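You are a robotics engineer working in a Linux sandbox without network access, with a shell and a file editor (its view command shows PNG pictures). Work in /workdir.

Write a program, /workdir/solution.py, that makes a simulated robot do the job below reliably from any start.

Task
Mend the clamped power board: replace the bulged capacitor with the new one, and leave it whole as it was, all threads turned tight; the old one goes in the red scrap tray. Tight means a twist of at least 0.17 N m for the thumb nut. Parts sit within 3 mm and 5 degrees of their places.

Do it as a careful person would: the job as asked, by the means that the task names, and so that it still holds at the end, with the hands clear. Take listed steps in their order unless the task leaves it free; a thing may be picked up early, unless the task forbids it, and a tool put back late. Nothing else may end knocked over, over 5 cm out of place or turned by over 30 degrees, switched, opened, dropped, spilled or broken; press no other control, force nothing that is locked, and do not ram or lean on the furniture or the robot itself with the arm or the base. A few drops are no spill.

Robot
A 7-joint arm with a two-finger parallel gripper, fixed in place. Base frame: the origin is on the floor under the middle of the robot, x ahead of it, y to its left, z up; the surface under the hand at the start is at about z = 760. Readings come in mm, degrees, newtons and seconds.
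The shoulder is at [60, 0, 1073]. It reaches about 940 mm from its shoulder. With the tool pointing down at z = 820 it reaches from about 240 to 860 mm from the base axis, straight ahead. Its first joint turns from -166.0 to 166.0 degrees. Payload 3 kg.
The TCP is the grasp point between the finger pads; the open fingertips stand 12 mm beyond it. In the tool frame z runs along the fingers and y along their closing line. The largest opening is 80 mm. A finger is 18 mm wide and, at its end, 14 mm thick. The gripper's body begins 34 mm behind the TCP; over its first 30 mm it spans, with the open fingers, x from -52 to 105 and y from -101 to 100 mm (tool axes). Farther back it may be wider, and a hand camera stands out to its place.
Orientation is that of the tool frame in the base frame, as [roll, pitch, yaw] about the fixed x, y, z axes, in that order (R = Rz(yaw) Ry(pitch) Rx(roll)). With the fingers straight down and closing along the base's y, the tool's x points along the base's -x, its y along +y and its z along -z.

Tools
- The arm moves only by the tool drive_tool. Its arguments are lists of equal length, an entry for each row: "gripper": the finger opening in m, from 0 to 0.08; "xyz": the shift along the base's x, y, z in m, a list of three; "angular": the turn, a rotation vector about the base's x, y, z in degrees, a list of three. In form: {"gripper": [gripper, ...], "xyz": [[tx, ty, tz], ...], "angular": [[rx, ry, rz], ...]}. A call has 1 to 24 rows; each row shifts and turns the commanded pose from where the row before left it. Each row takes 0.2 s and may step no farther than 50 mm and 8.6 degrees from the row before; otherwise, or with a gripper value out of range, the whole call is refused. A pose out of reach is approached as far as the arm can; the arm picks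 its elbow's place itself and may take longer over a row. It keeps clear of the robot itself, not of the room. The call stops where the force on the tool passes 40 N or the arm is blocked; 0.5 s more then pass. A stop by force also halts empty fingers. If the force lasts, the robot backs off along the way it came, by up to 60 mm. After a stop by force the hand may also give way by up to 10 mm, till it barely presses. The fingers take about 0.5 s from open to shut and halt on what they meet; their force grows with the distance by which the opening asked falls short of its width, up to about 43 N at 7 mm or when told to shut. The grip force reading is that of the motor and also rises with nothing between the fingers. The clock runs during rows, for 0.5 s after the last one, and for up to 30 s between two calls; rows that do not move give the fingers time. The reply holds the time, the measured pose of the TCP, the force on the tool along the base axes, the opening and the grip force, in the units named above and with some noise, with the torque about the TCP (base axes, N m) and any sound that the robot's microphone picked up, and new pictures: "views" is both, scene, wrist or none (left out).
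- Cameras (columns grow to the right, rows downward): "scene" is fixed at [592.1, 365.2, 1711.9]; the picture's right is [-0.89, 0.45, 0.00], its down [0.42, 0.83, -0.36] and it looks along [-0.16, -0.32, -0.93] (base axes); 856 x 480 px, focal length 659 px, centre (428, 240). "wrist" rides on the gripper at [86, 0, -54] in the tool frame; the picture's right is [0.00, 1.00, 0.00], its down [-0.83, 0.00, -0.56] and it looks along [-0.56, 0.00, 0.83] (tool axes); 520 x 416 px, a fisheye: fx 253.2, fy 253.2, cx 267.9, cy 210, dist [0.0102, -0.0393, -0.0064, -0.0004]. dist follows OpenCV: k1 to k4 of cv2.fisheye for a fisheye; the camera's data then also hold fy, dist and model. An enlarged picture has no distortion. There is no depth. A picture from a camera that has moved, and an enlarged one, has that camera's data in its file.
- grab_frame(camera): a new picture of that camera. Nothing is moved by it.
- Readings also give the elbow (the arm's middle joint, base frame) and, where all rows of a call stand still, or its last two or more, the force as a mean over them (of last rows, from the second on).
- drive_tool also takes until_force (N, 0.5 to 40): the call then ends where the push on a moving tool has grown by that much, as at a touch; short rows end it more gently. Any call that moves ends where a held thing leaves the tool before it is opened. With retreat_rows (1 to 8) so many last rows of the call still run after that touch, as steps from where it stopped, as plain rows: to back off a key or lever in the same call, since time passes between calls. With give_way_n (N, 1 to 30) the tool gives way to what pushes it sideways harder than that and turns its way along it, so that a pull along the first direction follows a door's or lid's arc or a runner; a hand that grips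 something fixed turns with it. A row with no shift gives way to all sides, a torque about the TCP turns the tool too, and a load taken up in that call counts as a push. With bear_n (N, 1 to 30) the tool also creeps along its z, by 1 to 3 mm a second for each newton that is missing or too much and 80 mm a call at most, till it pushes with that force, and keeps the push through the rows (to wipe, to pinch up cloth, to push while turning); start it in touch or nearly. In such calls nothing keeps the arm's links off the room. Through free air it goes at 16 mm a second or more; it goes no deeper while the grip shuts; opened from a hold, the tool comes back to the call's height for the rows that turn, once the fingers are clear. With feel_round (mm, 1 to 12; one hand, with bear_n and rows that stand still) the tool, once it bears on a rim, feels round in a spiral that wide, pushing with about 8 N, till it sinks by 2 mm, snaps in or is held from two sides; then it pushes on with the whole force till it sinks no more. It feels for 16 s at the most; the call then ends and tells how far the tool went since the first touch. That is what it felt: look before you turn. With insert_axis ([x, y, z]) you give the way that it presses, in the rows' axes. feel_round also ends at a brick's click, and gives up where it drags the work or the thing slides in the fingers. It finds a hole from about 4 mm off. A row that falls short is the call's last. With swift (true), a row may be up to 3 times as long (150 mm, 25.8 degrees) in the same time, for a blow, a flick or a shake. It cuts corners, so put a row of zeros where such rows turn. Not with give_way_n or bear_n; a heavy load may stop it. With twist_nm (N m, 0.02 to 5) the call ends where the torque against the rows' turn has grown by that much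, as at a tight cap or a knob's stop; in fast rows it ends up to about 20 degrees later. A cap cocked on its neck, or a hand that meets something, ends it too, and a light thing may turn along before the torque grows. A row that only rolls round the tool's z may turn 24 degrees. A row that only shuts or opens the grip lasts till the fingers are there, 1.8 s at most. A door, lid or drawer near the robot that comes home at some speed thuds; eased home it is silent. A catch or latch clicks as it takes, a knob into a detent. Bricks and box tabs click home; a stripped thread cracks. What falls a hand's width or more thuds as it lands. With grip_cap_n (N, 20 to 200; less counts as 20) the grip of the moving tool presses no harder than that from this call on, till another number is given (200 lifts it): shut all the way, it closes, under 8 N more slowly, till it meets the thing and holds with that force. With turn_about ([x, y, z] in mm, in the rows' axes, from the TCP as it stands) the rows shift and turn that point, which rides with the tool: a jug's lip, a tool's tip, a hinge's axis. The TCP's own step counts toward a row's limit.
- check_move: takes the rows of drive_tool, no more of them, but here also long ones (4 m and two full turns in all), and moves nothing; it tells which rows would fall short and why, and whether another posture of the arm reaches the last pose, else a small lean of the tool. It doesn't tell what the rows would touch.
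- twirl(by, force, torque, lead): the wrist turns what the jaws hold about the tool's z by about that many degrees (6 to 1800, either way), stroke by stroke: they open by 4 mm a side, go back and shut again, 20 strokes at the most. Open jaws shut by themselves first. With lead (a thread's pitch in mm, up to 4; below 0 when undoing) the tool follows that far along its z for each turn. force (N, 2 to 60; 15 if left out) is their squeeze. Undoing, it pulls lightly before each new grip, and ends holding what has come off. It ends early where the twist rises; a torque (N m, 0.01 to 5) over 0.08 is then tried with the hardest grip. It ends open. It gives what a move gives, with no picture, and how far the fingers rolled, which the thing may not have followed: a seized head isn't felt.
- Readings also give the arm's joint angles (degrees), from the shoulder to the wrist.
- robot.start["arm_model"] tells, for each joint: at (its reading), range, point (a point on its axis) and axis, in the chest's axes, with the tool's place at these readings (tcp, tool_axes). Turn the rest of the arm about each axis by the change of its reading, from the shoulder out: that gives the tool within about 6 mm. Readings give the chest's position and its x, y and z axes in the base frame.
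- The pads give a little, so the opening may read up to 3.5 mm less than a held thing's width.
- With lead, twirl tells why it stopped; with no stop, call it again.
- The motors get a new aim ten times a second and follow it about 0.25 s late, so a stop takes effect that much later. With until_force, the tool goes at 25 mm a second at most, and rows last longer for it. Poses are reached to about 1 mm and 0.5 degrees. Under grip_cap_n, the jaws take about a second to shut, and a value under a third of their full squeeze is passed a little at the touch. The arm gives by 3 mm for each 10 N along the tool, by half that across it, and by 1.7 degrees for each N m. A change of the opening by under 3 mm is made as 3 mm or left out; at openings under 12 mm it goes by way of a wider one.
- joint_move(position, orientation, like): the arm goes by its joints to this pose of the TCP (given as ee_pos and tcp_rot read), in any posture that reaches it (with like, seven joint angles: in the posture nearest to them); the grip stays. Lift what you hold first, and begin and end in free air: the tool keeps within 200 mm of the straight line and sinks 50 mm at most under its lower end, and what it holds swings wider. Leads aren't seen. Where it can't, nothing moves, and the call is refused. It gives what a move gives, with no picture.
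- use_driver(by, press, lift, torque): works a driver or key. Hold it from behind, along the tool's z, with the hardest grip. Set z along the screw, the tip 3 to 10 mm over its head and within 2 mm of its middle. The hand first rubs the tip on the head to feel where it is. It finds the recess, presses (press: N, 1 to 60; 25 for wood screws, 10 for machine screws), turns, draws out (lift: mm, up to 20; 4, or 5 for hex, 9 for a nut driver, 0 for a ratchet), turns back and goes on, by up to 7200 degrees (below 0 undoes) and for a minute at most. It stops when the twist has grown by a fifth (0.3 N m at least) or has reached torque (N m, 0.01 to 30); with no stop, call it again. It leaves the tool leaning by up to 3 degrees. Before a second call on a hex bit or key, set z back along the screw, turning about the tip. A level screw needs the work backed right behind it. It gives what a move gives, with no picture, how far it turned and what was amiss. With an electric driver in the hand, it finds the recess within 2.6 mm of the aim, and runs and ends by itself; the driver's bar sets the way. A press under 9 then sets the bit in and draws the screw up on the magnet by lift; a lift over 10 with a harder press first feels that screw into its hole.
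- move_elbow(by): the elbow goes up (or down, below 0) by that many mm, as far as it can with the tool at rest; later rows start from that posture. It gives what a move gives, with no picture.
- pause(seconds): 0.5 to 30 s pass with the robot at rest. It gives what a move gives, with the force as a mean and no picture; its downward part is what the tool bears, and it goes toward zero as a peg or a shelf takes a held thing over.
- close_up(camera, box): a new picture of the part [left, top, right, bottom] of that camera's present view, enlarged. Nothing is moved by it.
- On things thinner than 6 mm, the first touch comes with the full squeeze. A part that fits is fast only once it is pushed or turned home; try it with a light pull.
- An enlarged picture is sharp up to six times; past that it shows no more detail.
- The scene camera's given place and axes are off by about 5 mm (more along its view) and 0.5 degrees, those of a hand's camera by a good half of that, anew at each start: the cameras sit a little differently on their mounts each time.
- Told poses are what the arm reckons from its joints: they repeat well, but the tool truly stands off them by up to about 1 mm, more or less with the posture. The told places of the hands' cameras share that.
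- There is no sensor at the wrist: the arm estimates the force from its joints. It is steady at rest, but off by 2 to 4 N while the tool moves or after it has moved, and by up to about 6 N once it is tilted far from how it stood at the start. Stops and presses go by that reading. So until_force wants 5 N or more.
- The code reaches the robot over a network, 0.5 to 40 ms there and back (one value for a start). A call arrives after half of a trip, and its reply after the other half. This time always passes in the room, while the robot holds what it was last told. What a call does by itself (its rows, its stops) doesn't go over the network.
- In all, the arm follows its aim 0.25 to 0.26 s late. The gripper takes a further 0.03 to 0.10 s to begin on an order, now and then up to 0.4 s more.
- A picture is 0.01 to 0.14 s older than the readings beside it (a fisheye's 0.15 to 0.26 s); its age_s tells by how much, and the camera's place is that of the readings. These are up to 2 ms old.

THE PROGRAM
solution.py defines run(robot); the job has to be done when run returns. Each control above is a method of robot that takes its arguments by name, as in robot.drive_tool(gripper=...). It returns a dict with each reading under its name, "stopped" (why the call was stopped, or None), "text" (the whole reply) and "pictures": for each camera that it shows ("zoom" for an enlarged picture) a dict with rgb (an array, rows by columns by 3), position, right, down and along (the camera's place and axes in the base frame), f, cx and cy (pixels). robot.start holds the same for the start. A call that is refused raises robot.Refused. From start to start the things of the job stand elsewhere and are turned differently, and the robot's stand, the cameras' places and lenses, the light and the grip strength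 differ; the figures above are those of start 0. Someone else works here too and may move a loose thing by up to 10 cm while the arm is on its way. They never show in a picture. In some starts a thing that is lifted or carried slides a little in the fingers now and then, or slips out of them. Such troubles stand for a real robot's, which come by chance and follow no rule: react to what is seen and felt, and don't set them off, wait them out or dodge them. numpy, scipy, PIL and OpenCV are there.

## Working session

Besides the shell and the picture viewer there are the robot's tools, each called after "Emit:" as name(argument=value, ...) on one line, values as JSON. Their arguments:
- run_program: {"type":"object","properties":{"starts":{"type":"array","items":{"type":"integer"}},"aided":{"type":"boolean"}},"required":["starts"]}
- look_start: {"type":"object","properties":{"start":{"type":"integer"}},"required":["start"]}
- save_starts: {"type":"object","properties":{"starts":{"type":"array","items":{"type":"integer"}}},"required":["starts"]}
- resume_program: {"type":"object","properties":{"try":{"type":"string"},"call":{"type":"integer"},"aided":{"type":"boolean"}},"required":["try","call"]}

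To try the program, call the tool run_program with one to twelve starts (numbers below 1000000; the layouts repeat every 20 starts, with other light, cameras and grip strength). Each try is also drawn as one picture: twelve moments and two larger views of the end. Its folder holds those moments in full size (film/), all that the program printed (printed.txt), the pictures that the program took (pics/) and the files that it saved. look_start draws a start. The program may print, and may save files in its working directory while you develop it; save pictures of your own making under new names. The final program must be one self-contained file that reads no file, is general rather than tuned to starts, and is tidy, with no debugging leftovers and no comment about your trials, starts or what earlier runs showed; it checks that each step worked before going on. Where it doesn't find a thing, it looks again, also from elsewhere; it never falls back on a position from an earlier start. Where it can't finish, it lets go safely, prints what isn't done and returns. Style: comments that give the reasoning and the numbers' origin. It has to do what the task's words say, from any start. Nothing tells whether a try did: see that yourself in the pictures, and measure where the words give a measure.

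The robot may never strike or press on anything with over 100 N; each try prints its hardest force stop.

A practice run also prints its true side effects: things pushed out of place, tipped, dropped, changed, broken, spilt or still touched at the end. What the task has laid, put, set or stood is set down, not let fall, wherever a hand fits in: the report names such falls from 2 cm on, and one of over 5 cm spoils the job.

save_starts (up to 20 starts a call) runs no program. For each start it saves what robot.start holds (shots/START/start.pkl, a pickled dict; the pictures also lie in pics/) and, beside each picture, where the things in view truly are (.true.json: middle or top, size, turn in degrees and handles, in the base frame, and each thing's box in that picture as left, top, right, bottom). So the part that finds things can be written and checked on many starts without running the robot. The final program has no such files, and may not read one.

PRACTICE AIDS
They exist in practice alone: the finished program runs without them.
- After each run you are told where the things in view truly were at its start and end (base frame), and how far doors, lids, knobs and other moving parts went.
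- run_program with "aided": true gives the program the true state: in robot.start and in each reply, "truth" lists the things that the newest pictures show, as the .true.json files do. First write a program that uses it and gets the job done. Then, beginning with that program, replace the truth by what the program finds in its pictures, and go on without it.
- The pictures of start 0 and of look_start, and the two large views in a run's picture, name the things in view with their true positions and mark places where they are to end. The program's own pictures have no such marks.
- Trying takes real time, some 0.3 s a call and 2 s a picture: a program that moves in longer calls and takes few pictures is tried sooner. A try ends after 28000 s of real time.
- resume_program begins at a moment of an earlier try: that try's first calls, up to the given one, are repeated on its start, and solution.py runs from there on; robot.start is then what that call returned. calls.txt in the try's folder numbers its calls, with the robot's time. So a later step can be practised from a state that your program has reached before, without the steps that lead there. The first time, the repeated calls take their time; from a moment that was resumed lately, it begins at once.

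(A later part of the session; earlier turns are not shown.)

```bash
cd /workdir && cat src/h_job.py
```

```text
# ---------------------------------------------------------------- the job

class Repair(Worker):

    def __init__(self, robot):
        super().__init__(robot)
        self.tightened = []

    def steps(self):
        """Each step is a part, a test of how that part lies, and what to do while the test fails."""
        bench = self.bench
        (first, second), bar, old, new = bench.nuts, bench.bar, bench.old, bench.new

        def is_off(part):
            return not bench.over_board(part)

        return [("take off the first nut", first, is_off, self.take_off),
                ("take off the second nut", second, is_off, self.take_off),
                ("lift off the bar", bar, is_off, self.take_off),
                ("put the bulged capacitor in the tray", old, bench.in_tray, self.scrap),
                ("fit the new capacitor", new, self.is_home, self.plug_in),
                ("put the bar back", bar, self.is_home, self.lay_bar),
                ("tighten the first nut", first, self.is_tight, self.screw_on),
                ("tighten the second nut", second, self.is_tight, self.screw_on),
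                ("see that the bulged capacitor is still in the tray", old, bench.in_tray, self.scrap)]

    def work_on(self, part, is_done, act):
        """Looks and acts by turns. Trouble only costs a round, as the next starts from what it sees.
        It gives up when the same trouble keeps coming back."""
        troubles = []
        for attempt in range(24):
            try:
                if self.arm.held:
                    self.park(self.arm.held)
                if attempt == 0:
                    self.remember()
                if not part.mounted:
                    self.find(part)
                    if is_done(part):
                        return
                act(part)
            except (Trouble, self.robot.Refused) as trouble:
                troubles.append(str(trouble))
                if troubles.count(troubles[-1]) == 6:
                    raise
                print(f"Trying again: {trouble}.")
        raise Trouble(f"the {part.name} doesn't get to its place")

    def let_go(self):
        """Ends with the hand empty and up. What it holds is set down, if need be right where it is."""
        arm = self.arm
        for act in (lambda part: self.set_down(part, self.spots_for(part)), self.set_down_here):
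            try:
                if arm.held:
                    act(arm.held)
            except (Trouble, self.robot.Refused) as trouble:
                print(f"While letting go: {trouble}.")
        if not arm.held:
            arm.shift(UP * max(0, TABLE + self.HIGH - arm.pose.p[2]), 25.0, until_force=15)

    def set_down_here(self, part):
        self.arm.feel_to(np.array([*self.arm.pose.p[:2], TABLE]))
        self.release(part)

    # ------------------------------------------------------------ the survey

    def survey(self):
        bench = self.bench
        self.find_board()
        self.calibrate()
        views = [self.remember(x) for x in (-160, 160, 0)]
        if not (bench.tray and bench.holder):
            raise Trouble("the red tray or the new capacitor's holder isn't to be seen")
        bench.new.pose = upright(bench.holder.p + UP * CAP_TOP_IN_HOLDER, bench.board.yaw)
        bench.plan, bench.wood = find_wood(views[-1], bench.board)
        self.find_bulged()
        # The bar needs the longest free place, so that is kept for it.
        bar = bench.bar
        bar.hold = next(hold for hold in bar.holds(bar.pose) if hold.use == "fitting")
        bar.in_hand = bar.hold.tool.inverse()
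        choices = self.seats_for(bar, self.spots_for(bar), lambda tool: tool)
        if not choices:
            raise Trouble("there is no free place for the bar")
        bar.spot = min(choices, key=lambda c: c[0] + self.arm.strain(c[1]))[2]

    def find_board(self):
        """The board's rough frame. If the arm hides it, the arm swings aside and both cameras look again."""
        arm, bench, pictures = self.arm, self.bench, self.robot.start["pictures"]
        views, z = [View(pictures["scene"]), View(pictures["wrist"])], TABLE + self.HIGH + 65
        arm.shift(UP * max(0, z - arm.pose.p[2]), 30.0)
        for swing in (-50, 50, 0, None):
            for view in views:
                score, board = find_board(view, (400, 0), 600, 5, np.arange(0, 360, 4))
                if score > 0.75:
                    arm.unwind(hand_at([*board((0, -30, 0))[:2], z], board.yaw - 90))
                    score, board = find_board(arm.look(), board.p, 40, 2, board.yaw + np.arange(-10, 10.1))
                if score > 0.75:
                    bench.board = board
                    return
            if swing is not None:
                arm.unwind(hand_at(polar(450, swing, z + 20), swing + 180))
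                views = [arm.look(), View(self.robot.grab_frame(camera="scene")["pictures"]["scene"])]
        raise Trouble("the board isn't to be seen")

    def calibrate(self):
        """Seen from several sides, a nut only stays in its place if the camera's mount is right.
        This gives the mount's error, and the two studs as the arm reckons them."""
        arm, bench, sightings = self.arm, self.bench, []
        tops = [bench.board((x, 0, NUT_TOP)) for x in (STUD_X, -STUD_X)]

        def sight(i, reach):
            fit = self.measure(nut_shape, upright(tops[i]), (5, 5, 5, 0, 0, 0), reach)
            if fit.share > 0.55:
                told = fit.outlines[0].view.told
                sightings.append((i, told, told.inverse()(fit.pose.p)))
                tops[i] = fit.pose.p
            return fit.share > 0.55

        # Far off to the sides of the picture, the nuts show how the camera is rolled.
        self.travel([(0, hand_at(bench.board((0, 0, 150)), bench.board.yaw - 90))])
        for i in (0, 1):
            sight(i, 16)
        for i, headings in ((1, (-90, -170, -10)), (0, (-10, -90, -170))):
            seen = 0
            for heading in headings:
                tool = hand_at([*tops[i][:2], TABLE + NUT_TOP + 32], bench.board.yaw + heading)
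                if arm.turn_to(tool)[1] < 156 and self.way_to(tool):
                    arm.go(tool)
                    seen += sight(i, 12)
            if seen < 2:
                raise Trouble("a thumb nut doesn't show where it should be")

        def misfits(x):
            # The mount is good to about 3 mm and 0.3 degrees. Turns about the vertical can't tell
            # height, so the nuts' own height stands in. x[12] takes up an error of scale.
            terms = [x[:3] / 2.5, x[3:6] / 0.3, [(x[8] - TABLE - NUT_TOP) / 0.7, (x[11] - x[8]) / 0.3, x[12] / 0.005]]
            for i, told, seen_at in sightings:
                miss = told.nudged(x[:6]).inverse()(x[6 + 3 * i:9 + 3 * i]) - seen_at * (1 + x[12])
                depth = miss @ unit(seen_at)
                terms += [(miss - depth * unit(seen_at)) / 0.12, [depth / 0.4]]
            return np.concatenate(terms)

        x = least_squares(misfits, np.r_[np.zeros(6), tops[0], tops[1], 0], loss="soft_l1", f_scale=2, x_scale="jac").x
        studs = x[6:12].reshape(2, 3)
        if abs(np.linalg.norm(studs[0] - studs[1]) - 2 * STUD_X) > 2:
            raise Trouble("the nuts aren't as far apart as the bar's holes")
        arm.mount_error = x[:6]
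        bench.board = upright(studs.mean(axis=0) - UP * NUT_TOP, bearing(studs[0] - studs[1]))
        for nut, stud in zip(bench.nuts, studs):
            nut.pose = nut.home = upright(stud, bench.board.yaw - 90)
        bench.bar.pose = bench.bar.home = bench.board * Pose((0, 0, BAR_TOP))

    def find_bulged(self):
        """The sound capacitors are blue; the bulged one has leaked and is brown all over."""
        bench, board = self.bench, self.bench.board
        self.view_from(board((0, 0, 70)), board.yaw - 90, swing=0)
        view = self.arm.look_at(board((0, 0, 48)), 75)
        front = np.array([polar(12.4, a, z) for a in range(-140, -39, 5) for z in range(38, 60, 2)])
        blue = [np.percentile(blueness(view.colours(board(front + (x, 0, 0)))[0]), 85) for x in SOCKETS_X]
        brownest, *others = np.argsort(blue)
        if blue[others[0]] - blue[brownest] < 0.12:
            raise Trouble("no capacitor stands out as bulged")
        bench.old.pose = bench.old.home = bench.new.home = board * Pose((SOCKETS_X[brownest], 0, CAP_TOP))
        bench.fixed = [post(board, SOCKETS_X[i], CAP_WIDTH / 2, CAP_TOP) for i in others]

    # ------------------------------------------------------------ the nuts

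    @staticmethod
    def is_on_stud(nut):
        x, y, rise = nut.pose.p - nut.home.p
        return np.hypot(x, y) < 2.5 and -2 < rise < THREAD_LENGTH + 2 and nut.pose.tilt < 10

    def is_tight(self, nut):
        return nut in self.tightened and self.is_on_stud(nut) and nut.pose.p[2] < nut.home.p[2] + 2

    def turn_nut(self, nut, sign, torque):
        """Gives the nut up to two and a half turns with the hand on the stud's axis; the thread is
        M6, with a pitch of 1 mm. Gives why the turning ended and how far the fingers rolled."""
        arm = self.arm
        # The tool drifts and leans a little in the strokes, so it is set anew each time.
        arm.settle(hand_at([*nut.home.p[:2], nut.pose.p[2] + 0.5], heading_of(arm.pose)))
        why, rolled = arm.twirl(by=900 * sign, force=25, torque=torque, lead=1.0 * sign)
        nut.pose = upright([*nut.home.p[:2], nut.pose.p[2] - sign * rolled / 360], nut.home.yaw)
        if "come off" not in why:
            arm.grip(NUT_WIDTH + 14)
            fit = self.measure(nut_shape, nut.pose, (2, 2, 4, 0, 0, 0), 6)
            nut.pose = fit.pose
            if fit.share < 0.4 or not self.is_on_stud(nut):
                raise Trouble("the nut doesn't show on its stud")
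        return why, rolled

    def reach_for_stud(self, nut):
        self.arm.opening, nut.mounted = NUT_WIDTH + 14, False
        self.travel([(0.05 * abs(turn), hand_at(nut.pose.p + UP * 16, nut.home.yaw + turn)) for turn in (0, 30, -30)])

    def unscrew(self, nut):
        arm = self.arm
        self.reach_for_stud(nut)
        for _ in range(8):
            if "come off" in self.turn_nut(nut, -1, 0.6)[0]:
                nut.pose = upright(arm.pose.p - UP * 0.5, heading_of(arm.pose))
                nut.hold = Hold(nut.pose.inverse() * arm.pose, NUT_WIDTH, 0, "fitting")
                self.lift(nut)
                return
        raise Trouble("the nut doesn't come off")

    def screw_on(self, nut):
        if self.is_on_stud(nut):
            self.reach_for_stud(nut)
            for _ in range(8):
                # 0.17 N m is asked for; the pads begin to slip at about 0.35.
                why, rolled = self.turn_nut(nut, 1, 0.26)
                if "torque asked" in why and rolled < 30 and nut.pose.p[2] < nut.home.p[2] + 1:
                    self.tightened.append(nut)
                    return
            raise Trouble("the nut doesn't get tight")
        if self.fetch(nut):
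            top = nut.home.p + UP * THREAD_LENGTH
            seats = [(0.05 * abs(turn), upright(top, nut.home.yaw + turn - heading_of(nut.hold.tool))) for turn in (0, 30, -30)]
            seat = self.travel(self.seats_for(nut, seats, lambda tool: tool.shifted(UP * 25)))[2]
            self.lower_into(nut, seat, STUD_TOP + NUT_HEIGHT - NUT_TOP - THREAD_LENGTH)
            self.release(nut)

    # ------------------------------------------------------------ the other parts

    @staticmethod
    def is_home(part):
        """Within 2 mm and 4 degrees: the task's bounds, less what the measuring may be off.
        The bar is the same either way round."""
        homes = [part.home] + [part.home * upright((0, 0, 0), 180)] * part.two_faced
        return any(np.all(np.less(part.pose.gap_to(home), (2.0, 4.0))) for home in homes)

    def fetch(self, part):
        """Takes the part for fitting. If it lies wrongly for that, it is brought one move
        nearer to lying right instead. Gives whether it is now held, ready to be fitted."""
        if self.tip_over(part):
            return False
        self.take(part)
        if part.hold.use != "fitting":
            self.park(part)
        return self.arm.held is part

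    def take_off(self, part):
        if part in self.bench.nuts and self.is_on_stud(part):
            self.unscrew(part)
        else:
            self.take(part)
        self.park(part)

    def scrap(self, old):
        bench, R = self.bench, levelled(old.pose.R)
        self.take(old)
        self.view_from(bench.tray.p, bench.board.yaw - 90, height=180.0)
        self.find_vessels(self.arm.look())
        floor = bench.tray.p + UP * TRAY_FLOOR
        self.set_down(old, [(0.01 * abs(turn), old.laid(turned("z", turn) @ R, floor)) for turn in range(-180, 180, 30)])

    def plug_in(self, new):
        if not self.fetch(new):
            return
        self.travel(self.seats_for(new, [(0, new.home)], lambda tool: tool.shifted(UP * 55)))
        socket = self.measure(socket_shape, new.home.shifted(-UP * CAP_HEIGHT), (2, 2, 0.5, 0, 0, 0), 4, 18, 0)
        if socket.share < 0.4:
            raise Trouble("the socket doesn't show as free")
        seat = Pose([*socket.pose.p[:2], new.home.p[2]], new.home.R)
        # The socket's springs take about 15 N.
        self.lower_into(new, seat, PIN_LENGTH, force=24.0)
        self.release(new)

    def lay_bar(self, bar):
        if self.fetch(bar):
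            homes = [(0, bar.home), (15, bar.home * upright((0, 0, 0), 180))]
            seat = self.travel(self.seats_for(bar, homes, lambda tool: tool.shifted(UP * 35)))[2]
            self.lower_into(bar, seat, STUD_TOP + BAR_HEIGHT - BAR_TOP)
            self.release(bar)


def run(robot):
    repair = Repair(robot)
    steps = repair.steps()
    try:
        repair.survey()
        while steps:
            repair.work_on(*steps[0][1:])
            steps.pop(0)
        print("The board is mended.")
    except (Trouble, robot.Refused) as trouble:
        print(f"Stopped: {trouble}. Not done: " + "; ".join(step[0] for step in steps) + ".")
    repair.let_go()
```

```bash
cd /workdir && cat src/e_bench.py src/d_find.py
```

```text
# ---------------------------------------------------------------- parts, and room for the hand

class Trouble(Exception):
    """A step didn't work out."""


class Solid:
    """A box, or a cylinder along z, given by two corners in a frame."""

    def __init__(self, frame, low, high, cylinder=False):
        self.into = (frame * Pose(np.add(low, high) / 2)).inverse()
        self.half, self.cylinder = np.subtract(high, low) / 2, cylinder

    def gaps(self, points):
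        """Each point's distance from it; below 0 inside."""
        local = np.abs(self.into(points))
        if self.cylinder:
            local[..., 0], local[..., 1] = np.hypot(local[..., 0], local[..., 1]), 0.0
        out = local - self.half
        return np.linalg.norm(np.maximum(out, 0), axis=-1) + np.minimum(out.max(axis=-1), 0)


def post(frame, x, radius, top):
    return Solid(frame, (x - radius, -radius, 0), (x + radius, radius, top), cylinder=True)


# The hand in the tool frame. The task gives its outer bounds; the rest is measured in pictures.
HAND = np.vstack([grid(np.linspace(-20, 20, 7), np.linspace(-101, 101, 31), (-34,)),            # body
                  grid((-31, 31), np.linspace(-101, 101, 21), (-55, -80, -110)),
                  grid((-53, -46, -39), np.linspace(-16, 16, 5), (-47, -65, -83)),              # a box behind it
                  grid(np.linspace(30, 98, 11), np.linspace(-15, 15, 5), (-50,)),               # camera
                  grid((108.5,), np.linspace(-15, 15, 5), (-67,)),
                  ring(60, (-110,), 24), ring(90, (-160,), 24), ring(100, (-200, -240), 24)])   # wrist


def hand_points(opening):
    """Points on the hand with the fingers so far open."""
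    side = opening / 2
    fingers = [grid((-9, -3, 3, 9), np.outer((-1, 1), side + np.array(out)).ravel(), zs)
               for out, zs in (((0, 7, 14), (TIP, 3, -6)), ((20,), (-15,)), ((27,), (-24,)))]
    return np.vstack([*fingers, HAND])


# A way to take a part: the tool in the part's frame, the width between the pads, and what it is
# good for: "fitting" (straight from above), "raising" (a lying capacitor) or just "moving".
Hold = namedtuple("Hold", "tool width cost use")


class Part:
    """A loose part. In the fitting hold the fingertips reach depth past its middle. Other holds
    may be slid along it. pose is where it was last seen or left, home where it belongs."""

    def __init__(self, name, shape, size, depth, slides, pins=0.0):
        self.name, self.shape, self.depth, self.slides = name, shape, depth, slides
        length, self.width, self.height = size
        self.round, self.two_faced = length == self.width, not pins
        self.low = np.array([-length / 2, -self.width / 2, -self.height - pins])
        self.high = np.array([length / 2, self.width / 2, 0.0])
        self.middle = (self.low + self.high) / 2
        if self.round:
            self.points = np.vstack([ring(length / 2, (0, -self.height)), ring(6, self.low[2:], 4)])
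        else:
            self.points = grid(np.linspace(-length, length, 30) / 2, (self.low[1], self.high[1]), (0, -self.height))
        # A right fit gets more of the outline than this. The bar's sides match wherever it is slid to.
        self.least_share = 0.47 if self.round else 0.62
        self.pose = self.home = self.spot = self.hold = self.in_hand = None
        self.mounted, self.lost = True, False

    def solid(self, pose):
        return Solid(pose, self.low, self.high, self.round)

    def laid(self, R, place):
        """Its pose with the attitude R, its middle over place and its lowest point at place's height."""
        return Pose([*(place - R @ self.middle)[:2], place[2] - (self.points @ R[2]).min()], R)

    def on_top(self, pose):
        """The pose, raised if it would reach into the table."""
        return pose.shifted(UP * max(0.0, TABLE - pose(self.points)[:, 2].min()))

    def overturned(self, pose):
        """The same body with its ends swapped."""
        return pose * Pose((0, 0, -self.height), OVER)

    def slack(self, pose, shift, height, tilt, turn):
        """A fit's slack as it lies on something, whichever of its axes is the steepest.
        The bar lies on one of its faces, so its roll is left as it is."""
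        steep = np.arange(3) == np.argmax(np.abs(pose.R[2]))
        return np.r_[np.where(steep, height, shift), np.where(steep, turn, tilt) * (self.round, 1, 1)]

    def fit(self, views, pose, *slack, **options):
        return Fit(views, self.shape, pose, self.slack(pose, *slack), **options)

    def shaken(self, views, fit):
        """A fit can catch on the wrong one of two near edges. It is begun again from a little
        way off to each side, for as long as that makes it better."""
        steps = np.diag((4, 4, 4, 10, 10, 0)) if self.round else np.vstack(
            [np.diag((5, 4, 4, 0, 3, 0)), np.outer(range(15, 91, 15), np.eye(6)[0])])
        steps = steps[steps.any(axis=1)]
        for _ in range(4):
            other = best_of(self.fit(views, fit.pose.nudged(step), 3, 4, 6, 6) for step in (*steps, *-steps))
            if other.share < fit.share + 0.01:
                break
            fit = other
        return fit

    def named_anew(self, pose):
        """Of all the frames that describe the same body, the one that the holds are made for:
        top face up, y level if it lies on its side, and else x as near to its old way as can be."""
        if self.two_faced and pose.tilt > 90:
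            pose = self.overturned(pose)
        z = pose.R[:, 2]
        if not self.round:
            return pose * upright((0, 0, 0), 180 * (pose.R[:, 0] @ self.pose.R[:, 0] < 0))
        y = unit(np.cross(UP, z) if 45 < pose.tilt < 135 else np.cross(z, self.home.R[:, 0]))
        return Pose(pose.p, np.column_stack([np.cross(y, z), y, z]))

    def attitudes(self, yaw):
        """Ways in which it may have come to rest: on a face, on its side, or propped up."""
        if not self.round:
            return [turned("xyz", (roll, pitch, yaw + turn))
                    for roll, pitch, turn in product((0, 90), (0, 8, -8, 16, -16), (0, 4, -4))]
        lying = [(90, turn) for turn in range(0, 180 if self.two_faced else 360, 15)]
        propped = [(25, turn) for turn in range(0, 360, 60)]
        return [turned("yz", angles) for angles in [(0, yaw)] + [(180, yaw)] * (not self.two_faced) + lying + propped]

    def holds(self, pose):
        """The holds at this pose in which the hand comes from above and the fingers close about level."""
        # A capacitor's body has 14 flats; the pads go on two of them.
        spins = np.arange(0, 360, 180 if not self.round else 15 if self.two_faced else 360 / 14)
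        sides = [(turned("z", spin), self.width, 2 * abs(np.sin(np.radians(spin)))) for spin in spins]
        sides += [(turned("x", roll), -self.low[2], 0 if self.two_faced else 12) for roll in (90, -90)]
        # At the bar the hand stands a little toward the camera, which then sees the nearer hole.
        asides = (0, 6, -6) if self.round else (5,)
        for (R, width, cost), pitch in product(sides, range(-180, 180, 15)):
            R = R @ turned("y", pitch) @ OVER
            across, down = pose.R[2] @ R[:, 1], -pose.R[2] @ R[:, 2]
            if abs(across) > 0.45 or down < 0.8:
                continue
            slides = [slide for slide in self.slides if abs(slide @ R[:, 1]) < 1]
            for slide, depth, aside in product(slides, (7.0, 4.5, 1.5, -1.5), asides):
                tool, use = Pose(self.middle + slide, R) * Pose((aside, 0, depth - TIP)), "moving"
                touch = self.touch(pose, tool) if self.round and width == self.width else 8 + depth
                if width == self.width and aside == asides[0]:
                    if (pitch, depth) == (0, self.depth) and not any(slide):
                        use = "fitting"
                    elif (pitch, depth, slide[2]) == (-60, 4.5, 10):
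                        use = "raising"
                if touch >= 5:
                    off_middle = 0.1 * np.linalg.norm(slide) + abs(aside - asides[0])
                    yield Hold(tool, width, cost + 30 * (1 - down) + off_middle + max(0, 12 - touch) - 0.3 * depth, use)

    def touch(self, pose, tool):
        """The length of the line along which a pad, 18 mm wide, touches a cylinder. A lying one would
        squirt out of fingertips that barely pass its middle, and none may reach up to the gripper's body."""
        x, _, z = tool.inverse()(np.outer(np.arange(0.5 - self.height, 0), UP)).T
        return np.sum((np.abs(x) < 9) & (z < TIP - 4 * (45 < pose.tilt < 135))) * (z.min() > -24)


class Bench:
    """What is known of the things on the table."""

    def __init__(self):
        # Taken at these depths, a nut or the bar leaves the fingertips 2.5 mm over the table,
        # and a capacitor in its socket leaves the gripper's body 7 mm over the studs.
        cap, ends = (CAP_WIDTH, CAP_WIDTH, CAP_HEIGHT), grid((0,), (0,), (0, 10, -8, 16, 21, -15))
        self.nuts = [Part("thumb nut", nut_shape, (NUT_WIDTH, NUT_WIDTH, NUT_HEIGHT), 4.5, grid((0,), (0,), (0, 7, -7)))
                     for _ in range(2)]
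        self.bar = Part("bar", bar_shape, (BAR_LENGTH, BAR_WIDTH, BAR_HEIGHT), 1.5, grid(np.arange(-40, 41, 10), (0,)))
        self.old = Part("bulged capacitor", cap_shape, cap, 1.5, ends, PIN_LENGTH)
        self.new = Part("new capacitor", cap_shape, cap, 1.5, ends, PIN_LENGTH)
        self.new.mounted = False
        self.parts = [*self.nuts, self.bar, self.old, self.new]
        self.board = self.holder = self.tray = self.tray_sides = self.plan = self.wood = None
        self.fixed = []

    def solids(self, but=None):
        """All that stands on the table, but for one part."""
        if self.board is None:
            return []
        solids = [Solid(self.board, (x0, y0, 0), (x1, y1, top)) for x0, x1, y0, y1, top in FIXTURES]
        solids += [post(self.board, x, 5.0, STUD_TOP) for x in (-STUD_X, STUD_X)] + self.fixed
        solids += [part.solid(part.pose) for part in self.parts if part is not but and part.pose and not part.lost]
        if self.holder:
            solids += [Solid(self.holder, (-33, -33, 0), (33, 33, HOLDER_TOP))]
        if self.tray:
            x, y = self.tray_sides / 2
            walls = [(-x, -y, x, 8 - y), (-x, y - 8, x, y), (-x, -y, 8 - x, y), (x - 8, -y, x, y)]
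            solids += [Solid(self.tray, (x0, y0, 0), (x1, y1, TRAY_RIM)) for x0, y0, x1, y1 in walls]
            solids += [Solid(self.tray, (-x, -y, 0), (x, y, TRAY_FLOOR))]
        return solids

    @staticmethod
    def gaps(points, solids):
        return np.min([points[..., 2] - TABLE] + [solid.gaps(points) for solid in solids], axis=0)

    def room(self, tool, opening, solids):
        """The room round the open hand, counted up to 10 mm; -inf if it would touch on its way in.
        The fingertips are meant to come close to what a part lies on, so they only have to clear."""
        points = hand_points(opening)
        gaps = self.gaps(tool(points), solids)
        if gaps.min() < 1.5 or self.gaps(tool(points - (0, 0, 25)), solids).min() < 1.5:
            return -np.inf
        return min(10.0, gaps[points[:, 2] < TIP].min())

    def over_board(self, part):
        x0, x1, y0, y1, _ = FIXTURES[0]
        return Solid(self.board, (x0, y0, 0), (x1, y1, 200)).gaps(part.pose(part.points)).min() < 10

    def in_tray(self, part):
        local = self.tray.inverse()(part.pose(part.points))
        return np.all(np.abs(local[:, :2]) < self.tray_sides / 2) and local[:, 2].min() < TRAY_FLOOR + 6

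    def free_space(self, part):
        """A function that tells, for points on the table, how far the bare wood reaches round them."""
        plan = self.plan
        others = self.solids(part) + [other.solid(other.spot) for other in self.parts if other.spot and other is not part]
        free = cv2.distanceTransform(np.pad(self.wood, 1).astype(np.uint8), cv2.DIST_L2, 5)[1:-1, 1:-1] * plan.cell
        free = np.minimum(free, np.min([solid.gaps(plan.points + UP * 4) for solid in others], axis=0))

        def at(points):
            cells = np.round((points - plan.points[0, 0])[..., :2] / plan.cell).astype(int).clip(0, len(free) - 1)
            return free[cells[..., 1], cells[..., 0]]
        return at


# ---------------------------------------------------------------- rough finding

class Plan:
    """What a view shows of a level square round centre, as seen from straight above."""

    def __init__(self, view, centre, half, cell, z):
        steps = np.arange(-half, half + cell, cell)
        x, y = np.meshgrid(centre[0] + steps, centre[1] + steps)
        self.cell, self.points = cell, np.stack([x, y, np.full_like(x, z)], axis=-1)
        pixels = view.project(self.points)
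        self.rgb = view.sample(pixels)
        # The fisheye's corners are black.
        self.seen = view.shows(pixels) & (self.rgb.max(axis=2) > 8)

    def mean_at(self, image, offsets):
        """For each cell, the mean of image at these offsets (mm) from it."""
        cells = np.round(offsets[:, :2] / self.cell).astype(int)
        pad, n = np.abs(cells).max(), len(image)
        padded = np.pad(image, pad, mode="edge")
        return sum(padded[pad + j:pad + j + n, pad + i:pad + i + n] for i, j in cells) / len(cells)


def blueness(rgb):
    return (rgb[..., 2] - rgb[..., 0]) / (rgb[..., 2] + rgb[..., 0] + 20)


def lightness(rgb):
    return np.log(rgb.mean(axis=-1) + 10)


def find_board(view, centre, half, cell, yaws):
    """The board's frame and a score up to 1. The board is known by the blue clamp frame round
    its golden face, and by the bright bar that ends in two dark nuts."""
    low = Plan(view, centre, half + 140, cell, TABLE + PCB_TOP)
    high = Plan(view, centre, half + 140, cell, TABLE + BAR_TOP + 4)
    blue = np.where(low.seen, np.clip(blueness(low.rgb), -0.2, 0.1), -0.05) / 0.3
    light = lightness(high.rgb)
    across, along = np.linspace(-100, 100, 6), np.linspace(-25, 95, 5)
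    frame = np.vstack([grid(across, (-45, 115)), grid((-121, 121), along)])
    face = np.vstack([grid(across, (-32, 45)), grid((-108, 108), along)])
    table = np.vstack([grid(across, (-66, 136)), grid((-144, 144), along)])
    best = (-np.inf, None)
    for yaw in yaws:
        turn = upright((0, 0, 0), yaw)
        rim = low.mean_at(blue, turn(frame)) - 0.5 * (low.mean_at(blue, turn(face)) + low.mean_at(blue, turn(table)))
        bar = high.mean_at(light, turn(grid(np.linspace(-70, 70, 8), (0,))))
        beside = high.mean_at(light, turn(grid(np.linspace(-70, 70, 4), (-18, 18))))
        nuts = np.maximum(*(high.mean_at(light, turn(grid((x - 6, x + 6), (-6, 6)))) for x in (STUD_X, -STUD_X)))
        # A board shows all three at once; other things show one or two at the most.
        signs = [np.tanh(np.maximum(s, 0)) for s in (2 * rim, 2.5 * (bar - beside), bar - nuts)]
        score = np.cbrt(signs[0] * signs[1] * signs[2]) * high.seen
        at = np.unravel_index(np.argmax(score), score.shape)
        if score[at] > best[0]:
            best = (score[at], upright([*low.points[at][:2], TABLE], yaw))
    return best


def patches(plan, mask):
    """The pose on the table and the sides of the box round each patch in mask."""
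    mask = cv2.morphologyEx((mask & plan.seen).astype(np.uint8), cv2.MORPH_OPEN, np.ones((3, 3)))
    for patch in cv2.findContours(mask, cv2.RETR_EXTERNAL, cv2.CHAIN_APPROX_SIMPLE)[0]:
        (i, j), sides, angle = cv2.minAreaRect(patch)
        yield upright([*plan.points[0, 0, :2] + np.array([i, j]) * plan.cell, TABLE], angle), np.array(sides) * plan.cell


def find_reddish(view, centre, height, size):
    """The pose and the sides of the red or pink box of about this size that is nearest to centre.
    In both colours green is low against red and blue together, be the light warm or cool."""
    plan = Plan(view, centre, 400, 2, TABLE + height)
    red, green, blue = np.moveaxis(np.log(plan.rgb + 10), 2, 0)
    found = [(pose, sides) for pose, sides in patches(plan, (red + blue - 2 * green > 0.18) & (red > green))
             if np.abs(np.sort(sides) / size - 1).max() < 0.3]
    return min(found, key=lambda f: np.linalg.norm((f[0].p - centre)[:2]), default=None)


def warmth(rgb):
    return np.log((rgb[..., 0] + 10) / (rgb[..., 2] + 10))


def find_wood(view, board):
    """A plan of the table, and where it shows bare wood. The wood right in front of the board sets
    the measure: grey things and the floor are cooler than that by 0.4 and more, and paper is
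    so bright that it has no colour left."""
    plan = Plan(view, board.p, 400, 4, TABLE)
    wood = np.median(warmth(view.colours(board(grid(np.linspace(-150, 150, 30), (-65, -80, -95))))[0]))
    rgb = cv2.blur(plan.rgb, (3, 3))
    return plan, plan.seen & (warmth(rgb) > wood - 0.24) & (rgb.min(axis=2) < 205)


def find_changes(before, after, board, footprint, yaws):
    """The poses at which two views from the same place differ over this footprint, each with its clearness."""
    # A part's middle is some 10 mm over what it lies on: the table, or the board.
    for height, on_board in ((10.0, False), (PCB_TOP + 10.0, True)):
        old, new = (Plan(view, board.p, 450, 2, TABLE + height) for view in (before, after))
        seen = cv2.erode((old.seen & new.seen).astype(np.uint8), np.ones((15, 15))) > 0
        ratio = np.log((new.rgb + 20) / (old.rgb + 20))
        # The median takes out a change of exposure. Grain alone gives up to 0.06.
        ratio = np.abs(ratio - np.median(ratio[seen], axis=0)).max(axis=2)
        changed = np.tanh(np.maximum(ratio - 0.06, 0) / 0.2) * seen
        local = board.inverse()(new.points)
        x0, x1, y0, y1, _ = FIXTURES[0]
        inside = np.maximum(np.abs(local[..., 0] - (x0 + x1) / 2) - (x1 - x0) / 2,
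                            np.abs(local[..., 1] - (y0 + y1) / 2) - (y1 - y0) / 2)
        allowed = inside < 15 if on_board else inside > -15
        for _ in range(6):
            scores = np.array([new.mean_at(changed, upright((0, 0, 0), yaw)(footprint)) for yaw in yaws]) * allowed
            k, *at = np.unravel_index(np.argmax(scores), scores.shape)
            if scores.max() < 0.22:
                break
            pose = upright(new.points[tuple(at)], yaws[k])
            yield scores.max(), pose
            # What this pose explains is wiped out, so that the next one is a different thing.
            changed[Solid(pose, footprint.min(axis=0), footprint.max(axis=0)).gaps(new.points) < 12] = 0
```

```bash
cd /workdir && cat src/b_vision.py src/c_shapes.py
```

```text
# ---------------------------------------------------------------- geometry

UP = np.array([0.0, 0.0, 1.0])
OVER = np.diag([1.0, -1.0, -1.0])       # a half turn about x


def turned(axis, degrees):
    return Rotation.from_euler(axis, degrees, degrees=True).as_matrix()


def wrap(degrees):
    return (degrees + 180.0) % 360.0 - 180.0


def unit(v):
    return v / np.linalg.norm(v, axis=-1, keepdims=True)


class Pose:
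    """A rigid frame: origin p and axes R (columns), both given in its parent frame."""

    def __init__(self, p=(0, 0, 0), R=None):
        self.p = np.array(p, float)
        self.R = np.eye(3) if R is None else R

    def __call__(self, points):
        return np.asarray(points, float) @ self.R.T + self.p

    def __mul__(self, other):
        return Pose(self(other.p), self.R @ other.R)

    def inverse(self):
        return Pose(-self.R.T @ self.p, self.R.T)

    def shifted(self, by):
        return Pose(self.p + by, self.R)

    def nudged(self, step):
        """Shifted (mm) and turned (rotation vector, degrees) in its own axes."""
        return self * Pose(step[:3], Rotation.from_rotvec(step[3:], degrees=True).as_matrix())

    @property
    def yaw(self):
        return np.degrees(np.arctan2(self.R[1, 0], self.R[0, 0]))

    @property
    def tilt(self):
        """The angle between its z and straight up."""
        return np.degrees(np.arccos(np.clip(self.R[2, 2], -1, 1)))

    def gap_to(self, other):
        """The distance and the angle between two poses."""
        return np.linalg.norm(self.p - other.p), np.degrees(Rotation.from_matrix(self.R.T @ other.R).magnitude())


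def upright(p, yaw=0.0):
    return Pose(p, turned("z", yaw))


def hand_at(p, heading):
    """The tool with its fingers down and its x (the camera's side) toward the heading."""
    return Pose(p, turned("z", heading) @ OVER)


def heading_of(tool):
    """The heading that a leaning tool would have if it were stood up by the shortest way."""
    return np.degrees(np.arctan2(tool.R[1, 0] + tool.R[0, 1], tool.R[0, 0] - tool.R[1, 1]))


def levelled(R):
    """R, tipped by the shortest way till its steepest axis is vertical."""
    steepest = np.argmax(np.abs(R[2]))
    axis = R[:, steepest] * np.sign(R[2, steepest])
    return Rotation.from_quat([*np.cross(axis, UP), 1 + axis[2]]).as_matrix() @ R


def polar(radius, degrees, z):
    return np.array([radius * np.cos(np.radians(degrees)), radius * np.sin(np.radians(degrees)), z])


def bearing(point):
    return np.degrees(np.arctan2(point[1], point[0]))


def grid(xs, ys, zs=(0.0,)):
    return np.stack(np.meshgrid(xs, ys, zs), axis=-1).reshape(-1, 3).astype(float)


def ring(radius, zs, n=12):
    return np.array([polar(radius, 360 * k / n, z) for k in range(n) for z in zs])


# ---------------------------------------------------------------- pictures

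class View:
    """A picture with its camera; mount_error corrects the camera's told pose."""

    def __init__(self, picture, mount_error=np.zeros(6)):
        self.data = picture
        self.rgb = picture["rgb"].astype(np.float32)
        axes = np.column_stack([picture[k] for k in ("right", "down", "along")])
        self.told = Pose(picture["position"], Rotation.from_matrix(axes).as_matrix())
        self.camera = self.told.nudged(mount_error)
        self.focal = np.array([picture["f"], picture.get("fy", picture["f"])])
        self.centre = np.array([picture["cx"], picture["cy"]])
        self.blurred = {}

    def project(self, points):
        local = self.camera.inverse()(points)
        xy, z = local[..., :2], local[..., 2:]
        if self.data.get("model") == "fisheye":
            r = np.maximum(np.linalg.norm(xy, axis=-1, keepdims=True), 1e-9)
            # The lens shows nothing past 1.25 rad, and its polynomial folds back there.
            a = np.arctan2(r, z)
            bent = a * np.polyval([*self.data["dist"][::-1], 1.0], a * a)
            xy = xy * np.where(a < 1.25, bent, 9.0) / r
        else:
            xy = xy / np.maximum(z, 1e-3)
        return xy * self.focal + self.centre

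    def shows(self, pixels, margin=2):
        size = np.array(self.rgb.shape[1::-1])
        return np.all((pixels >= margin) & (pixels < size - margin), axis=-1)

    def sample(self, pixels, blur=0.7):
        """Colours at pixels (an array rows x columns x 2)."""
        if blur not in self.blurred:
            self.blurred[blur] = cv2.GaussianBlur(self.rgb, (0, 0), blur)
        # OpenCV has a pixel's middle at whole numbers, the camera's data at halves.
        at = np.clip(pixels - 0.5, -9999, 9999).astype(np.float32)
        return cv2.remap(self.blurred[blur], at, None, cv2.INTER_LINEAR, borderMode=cv2.BORDER_REPLICATE)

    def colours(self, points, blur=0.7):
        """Colours at a list of points in the room, and which of them lie in the picture."""
        pixels = self.project(points)
        return self.sample(pixels[None], blur)[0], self.shows(pixels)


# ---------------------------------------------------------------- outlines

# Points of a part's outline with their tangents. Seen from the camera, the side to the
# right of the tangent is brighter (sign 1), darker (-1) or just different (0).
Edge = namedtuple("Edge", "name points tangents sign")


def arc(name, radius, centre, sign, middle=0.0, half=180.0, n=40):
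    """A level arc, counterclockwise from above, so that its right side is the outside."""
    a = np.radians(middle + half * ((np.arange(n) + 0.5) * 2 / n - 1))
    out = np.column_stack([np.cos(a), np.sin(a), 0 * a])
    return Edge(name, np.add(centre, radius * out), np.cross(UP, out), sign)


def line(name, start, end, sign, n=16):
    points = np.linspace(start, end, n)
    return Edge(name, points, np.tile(unit(points[-1] - points[0]), (n, 1)), sign)


class Outline:
    """A shape's edges as one view shows them at one pose, flattened into arrays."""

    def __init__(self, view, shape, pose):
        edges = shape(pose.inverse()(view.camera.p))
        names = np.concatenate([[e.name] * len(e.points) for e in edges])
        signs = np.concatenate([[e.sign] * len(e.points) for e in edges])
        points = np.vstack([e.points for e in edges])
        pixels = view.project(pose(points))
        along = view.project(pose(points + 0.1 * np.vstack([e.tangents for e in edges]))) - pixels
        seen = view.shows(pixels)
        along = along[seen]
        self.view, self.all_names = view, names
        self.names, self.signs, self.points, self.pixels = names[seen], signs[seen], points[seen], pixels[seen]
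        self.normals = unit(np.column_stack([-along[:, 1], along[:, 0]]))

    def contrast(self, shifts, width):
        """The step in colour across each edge point, moved by shifts (points x tries x 2).
        It is taken relative to the brightness there, so that it doesn't depend on the light."""
        at = self.pixels[:, None] + shifts
        across = width * self.normals[:, None]
        right, left = self.view.sample(at + across, 0.6 * width), self.view.sample(at - across, 0.6 * width)
        step, signs = right - left, self.signs[:, None]
        size = np.where(signs == 0, np.sqrt((step ** 2).mean(axis=2)), signs * step.mean(axis=2))
        return size, size / (25.0 + 0.5 * (right + left).mean(axis=2))

    def matches(self, reach):
        """For each point: how far along its normal the picture's edge lies, and how clear it is."""
        offsets = np.linspace(-reach, reach, 4 * int(reach) + 1)
        size, relative = self.contrast(self.normals[:, None] * offsets[:, None], max(1.2, reach / 6))
        peak = (size[:, 1:-1] >= size[:, :-2]) & (size[:, 1:-1] > size[:, 2:])
        clear = np.clip(relative[:, 1:-1], 0, None)
        clear = peak * clear / (clear + 0.15)
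        best = np.argmax(clear * (1 - 0.5 * (offsets[1:-1] / reach) ** 2), axis=1)
        rows = np.arange(len(best))
        a, b, c = (size[rows, best + k] for k in range(3))
        fraction = np.clip(0.5 * (a - c) / np.minimum(a - 2 * b + c, -1e-6), -1, 1)
        clear = clear[rows, best]
        # Grain and shading give steps of a few percent; they don't count as edges.
        return offsets[best + 1] + fraction * (offsets[1] - offsets[0]), np.where(clear > 0.2, clear, 0.0)


def best_shift(view, shape, pose, reach):
    """Slides the outline over the picture by up to reach mm; gives the pose where it fits best."""
    outline = Outline(view, shape, pose)
    if len(outline.points) < 10:
        return pose, 0.0
    mm = np.linalg.norm(pose.p - view.camera.p) / view.focal[0]
    stride = max(1.0, round(reach / mm / 22))
    steps = np.arange(-reach / mm, reach / mm + stride, stride)
    shifts = np.stack(np.meshgrid(steps, steps), axis=-1).reshape(1, -1, 2)
    relative = outline.contrast(shifts, max(1.2, stride))[1]
    score = (relative / (np.abs(relative) + 0.15)).sum(axis=0) / len(outline.all_names)
    # The pixel shift is turned into a level shift, as things lie on level surfaces.
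    slope = (view.project(pose.p + np.eye(3)[:2]) - view.project(pose.p)).T
    shift = np.linalg.lstsq(slope, shifts[0, np.argmax(score)], rcond=None)[0]
    return pose.shifted([*shift, 0.0]), score.max()


class Fit:
    """Pulls a shape's outline onto the edges in one or more views. slack tells how far the
    pose may well be from the guess: mm along and degrees about its own axes, 0 for fixed."""

    def __init__(self, views, shape, guess, slack, reaches=(14, 10, 7, 5, 3, 3, 2)):
        slack = np.array(slack, float)
        free = np.eye(6)[slack > 0] * slack
        x = np.zeros(len(free))
        for reach in reaches:
            outlines = [Outline(view, shape, guess.nudged(x @ free)) for view in views]
            self.outlines = [o for o in outlines if len(o.points) >= 10]
            if not self.outlines:
                self.pose, self.share, self.shares = guess, 0.0, {}
                return
            offsets, clear = map(np.concatenate, zip(*(o.matches(reach) for o in self.outlines)))
            slopes = np.column_stack([self.moved(guess.nudged(x @ free + 0.01 * unit(f))) * 100 * np.linalg.norm(f)
                                      for f in free])
            step = np.zeros(len(free))
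            for _ in range(5):
                # Edge points err together, so each one counts as if it were good to 2 px only.
                weights = clear / (1 + ((offsets - slopes @ step) / (0.3 * reach)) ** 2) ** 2 / 4
                weighted = slopes.T * weights
                step = np.linalg.solve(weighted @ slopes + np.eye(len(free)), weighted @ offsets - x)
            x = x + step
        self.pose = guess.nudged(x @ free)
        on_edge = (clear > 0) & (np.abs(offsets - slopes @ step) < 1.5)
        names = np.concatenate([o.names for o in self.outlines])
        all_names = np.concatenate([o.all_names for o in outlines])
        self.share = on_edge.sum() / len(all_names)
        self.shares = {n: on_edge[names == n].sum() / (all_names == n).sum() for n in set(all_names)}

    def moved(self, pose):
        """How far the outlines' points go along their normals when the shape takes this pose."""
        return np.concatenate([((o.view.project(pose(o.points)) - o.pixels) * o.normals).sum(axis=1)
                               for o in self.outlines])


def best_of(fits):
    return max(fits, key=lambda fit: fit.share)


# A shape gives the edges that can be seen from a place (eye) in the part's own frame.

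def placed(edges, pose):
    return [edge._replace(points=pose(edge.points), tangents=edge.tangents @ pose.R.T) for edge in edges]


def overturned(shape, height, eye):
    """The edges of a shape that is given for the part's other end."""
    flip = Pose((0, 0, -height), OVER)
    return placed(shape(flip(eye)), flip)


def faces(eye, least=15.0):
    """Whether the top face is seen steeply enough for what is on it to show."""
    return eye[2] > np.hypot(*eye[:2]) * np.tan(np.radians(least))


def barrel(eye, radius, top, foot, n):
    """The side of a cylinder: both flanks, with n points each, and the near half of both ends."""
    near, side = bearing(eye), np.degrees(np.arccos(min(1.0, radius / np.hypot(*eye[:2]))))
    edges = [arc("rim", radius, (0, 0, top), 0, near, 70, 24)]
    if side > 45:
        edges += [arc("foot", radius, (0, 0, foot), 0, near, 0.75 * side, 24)]
        edges += [line("side", polar(radius, a, top - 2), polar(radius, a, foot + 2), 0, n)
                  for a in (near + side, near - side)]
    return edges


def nut_shape(eye):
    if eye[2] < -NUT_HEIGHT / 2:
        return overturned(nut_shape, NUT_HEIGHT, eye)
    edges = barrel(eye, 11.9, 0, -NUT_HEIGHT, 6)
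    if eye[2] > 0:
        edges += [arc("rim", 11.9, (0, 0, 0), 0, bearing(eye) + 180, 70, 28)]
    if faces(eye):
        edges += [arc("hole", 3.19, (0, 0, 0), 1, n=32)]
    return edges


def cap_end_shape(eye):
    """A capacitor with nothing on its nearer end. Its edges are rounded by about 1 mm."""
    edges = barrel(eye, 12.43, -1, 1.2 - CAP_HEIGHT, 16)
    if eye[2] > 0:
        edges += [arc("rim", 11.8, (0, 0, 0), 0, bearing(eye) + 180, 60, 20)]
    return edges


def cap_shape(eye):
    """A capacitor, however it is spun. Its top shows a bright disc."""
    if eye[2] < -CAP_HEIGHT / 2:
        return overturned(cap_end_shape, CAP_HEIGHT, eye)
    return cap_end_shape(eye) + [arc("disc", 10.1, (0, 0, 0), -1, n=42)] * int(faces(eye))


def keyed_cap_shape(eye):
    """An upright capacitor. The disc has 14 flat sides, which fix the spin finely; the stripe
    on the -y side tells which way the keyed pins point."""
    corners = [polar(10.26, k * 360 / 14, 0) for k in range(15)]
    edges = [line("disc", 0.85 * a + 0.15 * b, 0.15 * a + 0.85 * b, -1, 4) for a, b in zip(corners, corners[1:])]
    edges += [line("stripe", polar(12.43, angle, -27), polar(12.43, angle, -4), sign)
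              for angle, sign in ((-108.6, 1), (-71.4, -1)) if abs(wrap(angle - bearing(eye))) < 60]
    return edges + cap_end_shape(eye)


def bar_shape(eye):
    """The bar is polished. Only the face that is up shows, and brightly; the others mirror the table."""
    roll = 90 * round(bearing((eye[2], -eye[1])) / 90)
    x, (y, z) = BAR_LENGTH / 2, np.roll((BAR_WIDTH / 2, BAR_HEIGHT / 2), roll // 90)
    # The edges are rounded, so the outline lies half a millimetre under the face.
    corners = np.array([(-x, -y, z), (x, -y, z), (x, y, z), (-x, y, z), (-x, -y, z)]) - 0.5 * UP
    edges = [line(name, a + unit(b - a), b - unit(b - a), -1, n)
             for a, b, (name, n) in zip(corners, corners[1:], [("side", 32), ("end", 14)] * 2)]
    if roll % 180 == 0:
        edges += [arc("hole", 3.75, (side * STUD_X, 0, z), 1, n=28) for side in (1, -1)]
    return placed(edges, Pose((0, 0, -BAR_HEIGHT / 2), turned("x", roll)))


def socket_shape(eye):
    """The white ring printed round the socket, and its three keyed holes."""
    edges = [arc("ring", 13.7, (0, 0, 0), 1, n=48), arc("ring", 14.6, (0, 0, 0), -1, n=48)]
    return edges + [arc("holes", 1.2, (x, y, 0.2), 1, n=12) for x, y in ((5, 0), (-5, 0), (0, 6))]


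def recess_shape(eye):
    """The holder's round recess, and the well for the pins in its floor."""
    far = bearing(eye) + 180
    return [arc("rim", 13.25, (0, 0, 0), 0, n=48), arc("floor", 13.25, (0, 0, -6), 0, far, 70, 20),
            arc("well", 7.5, (0, 0, -6), 0, n=32)]
```

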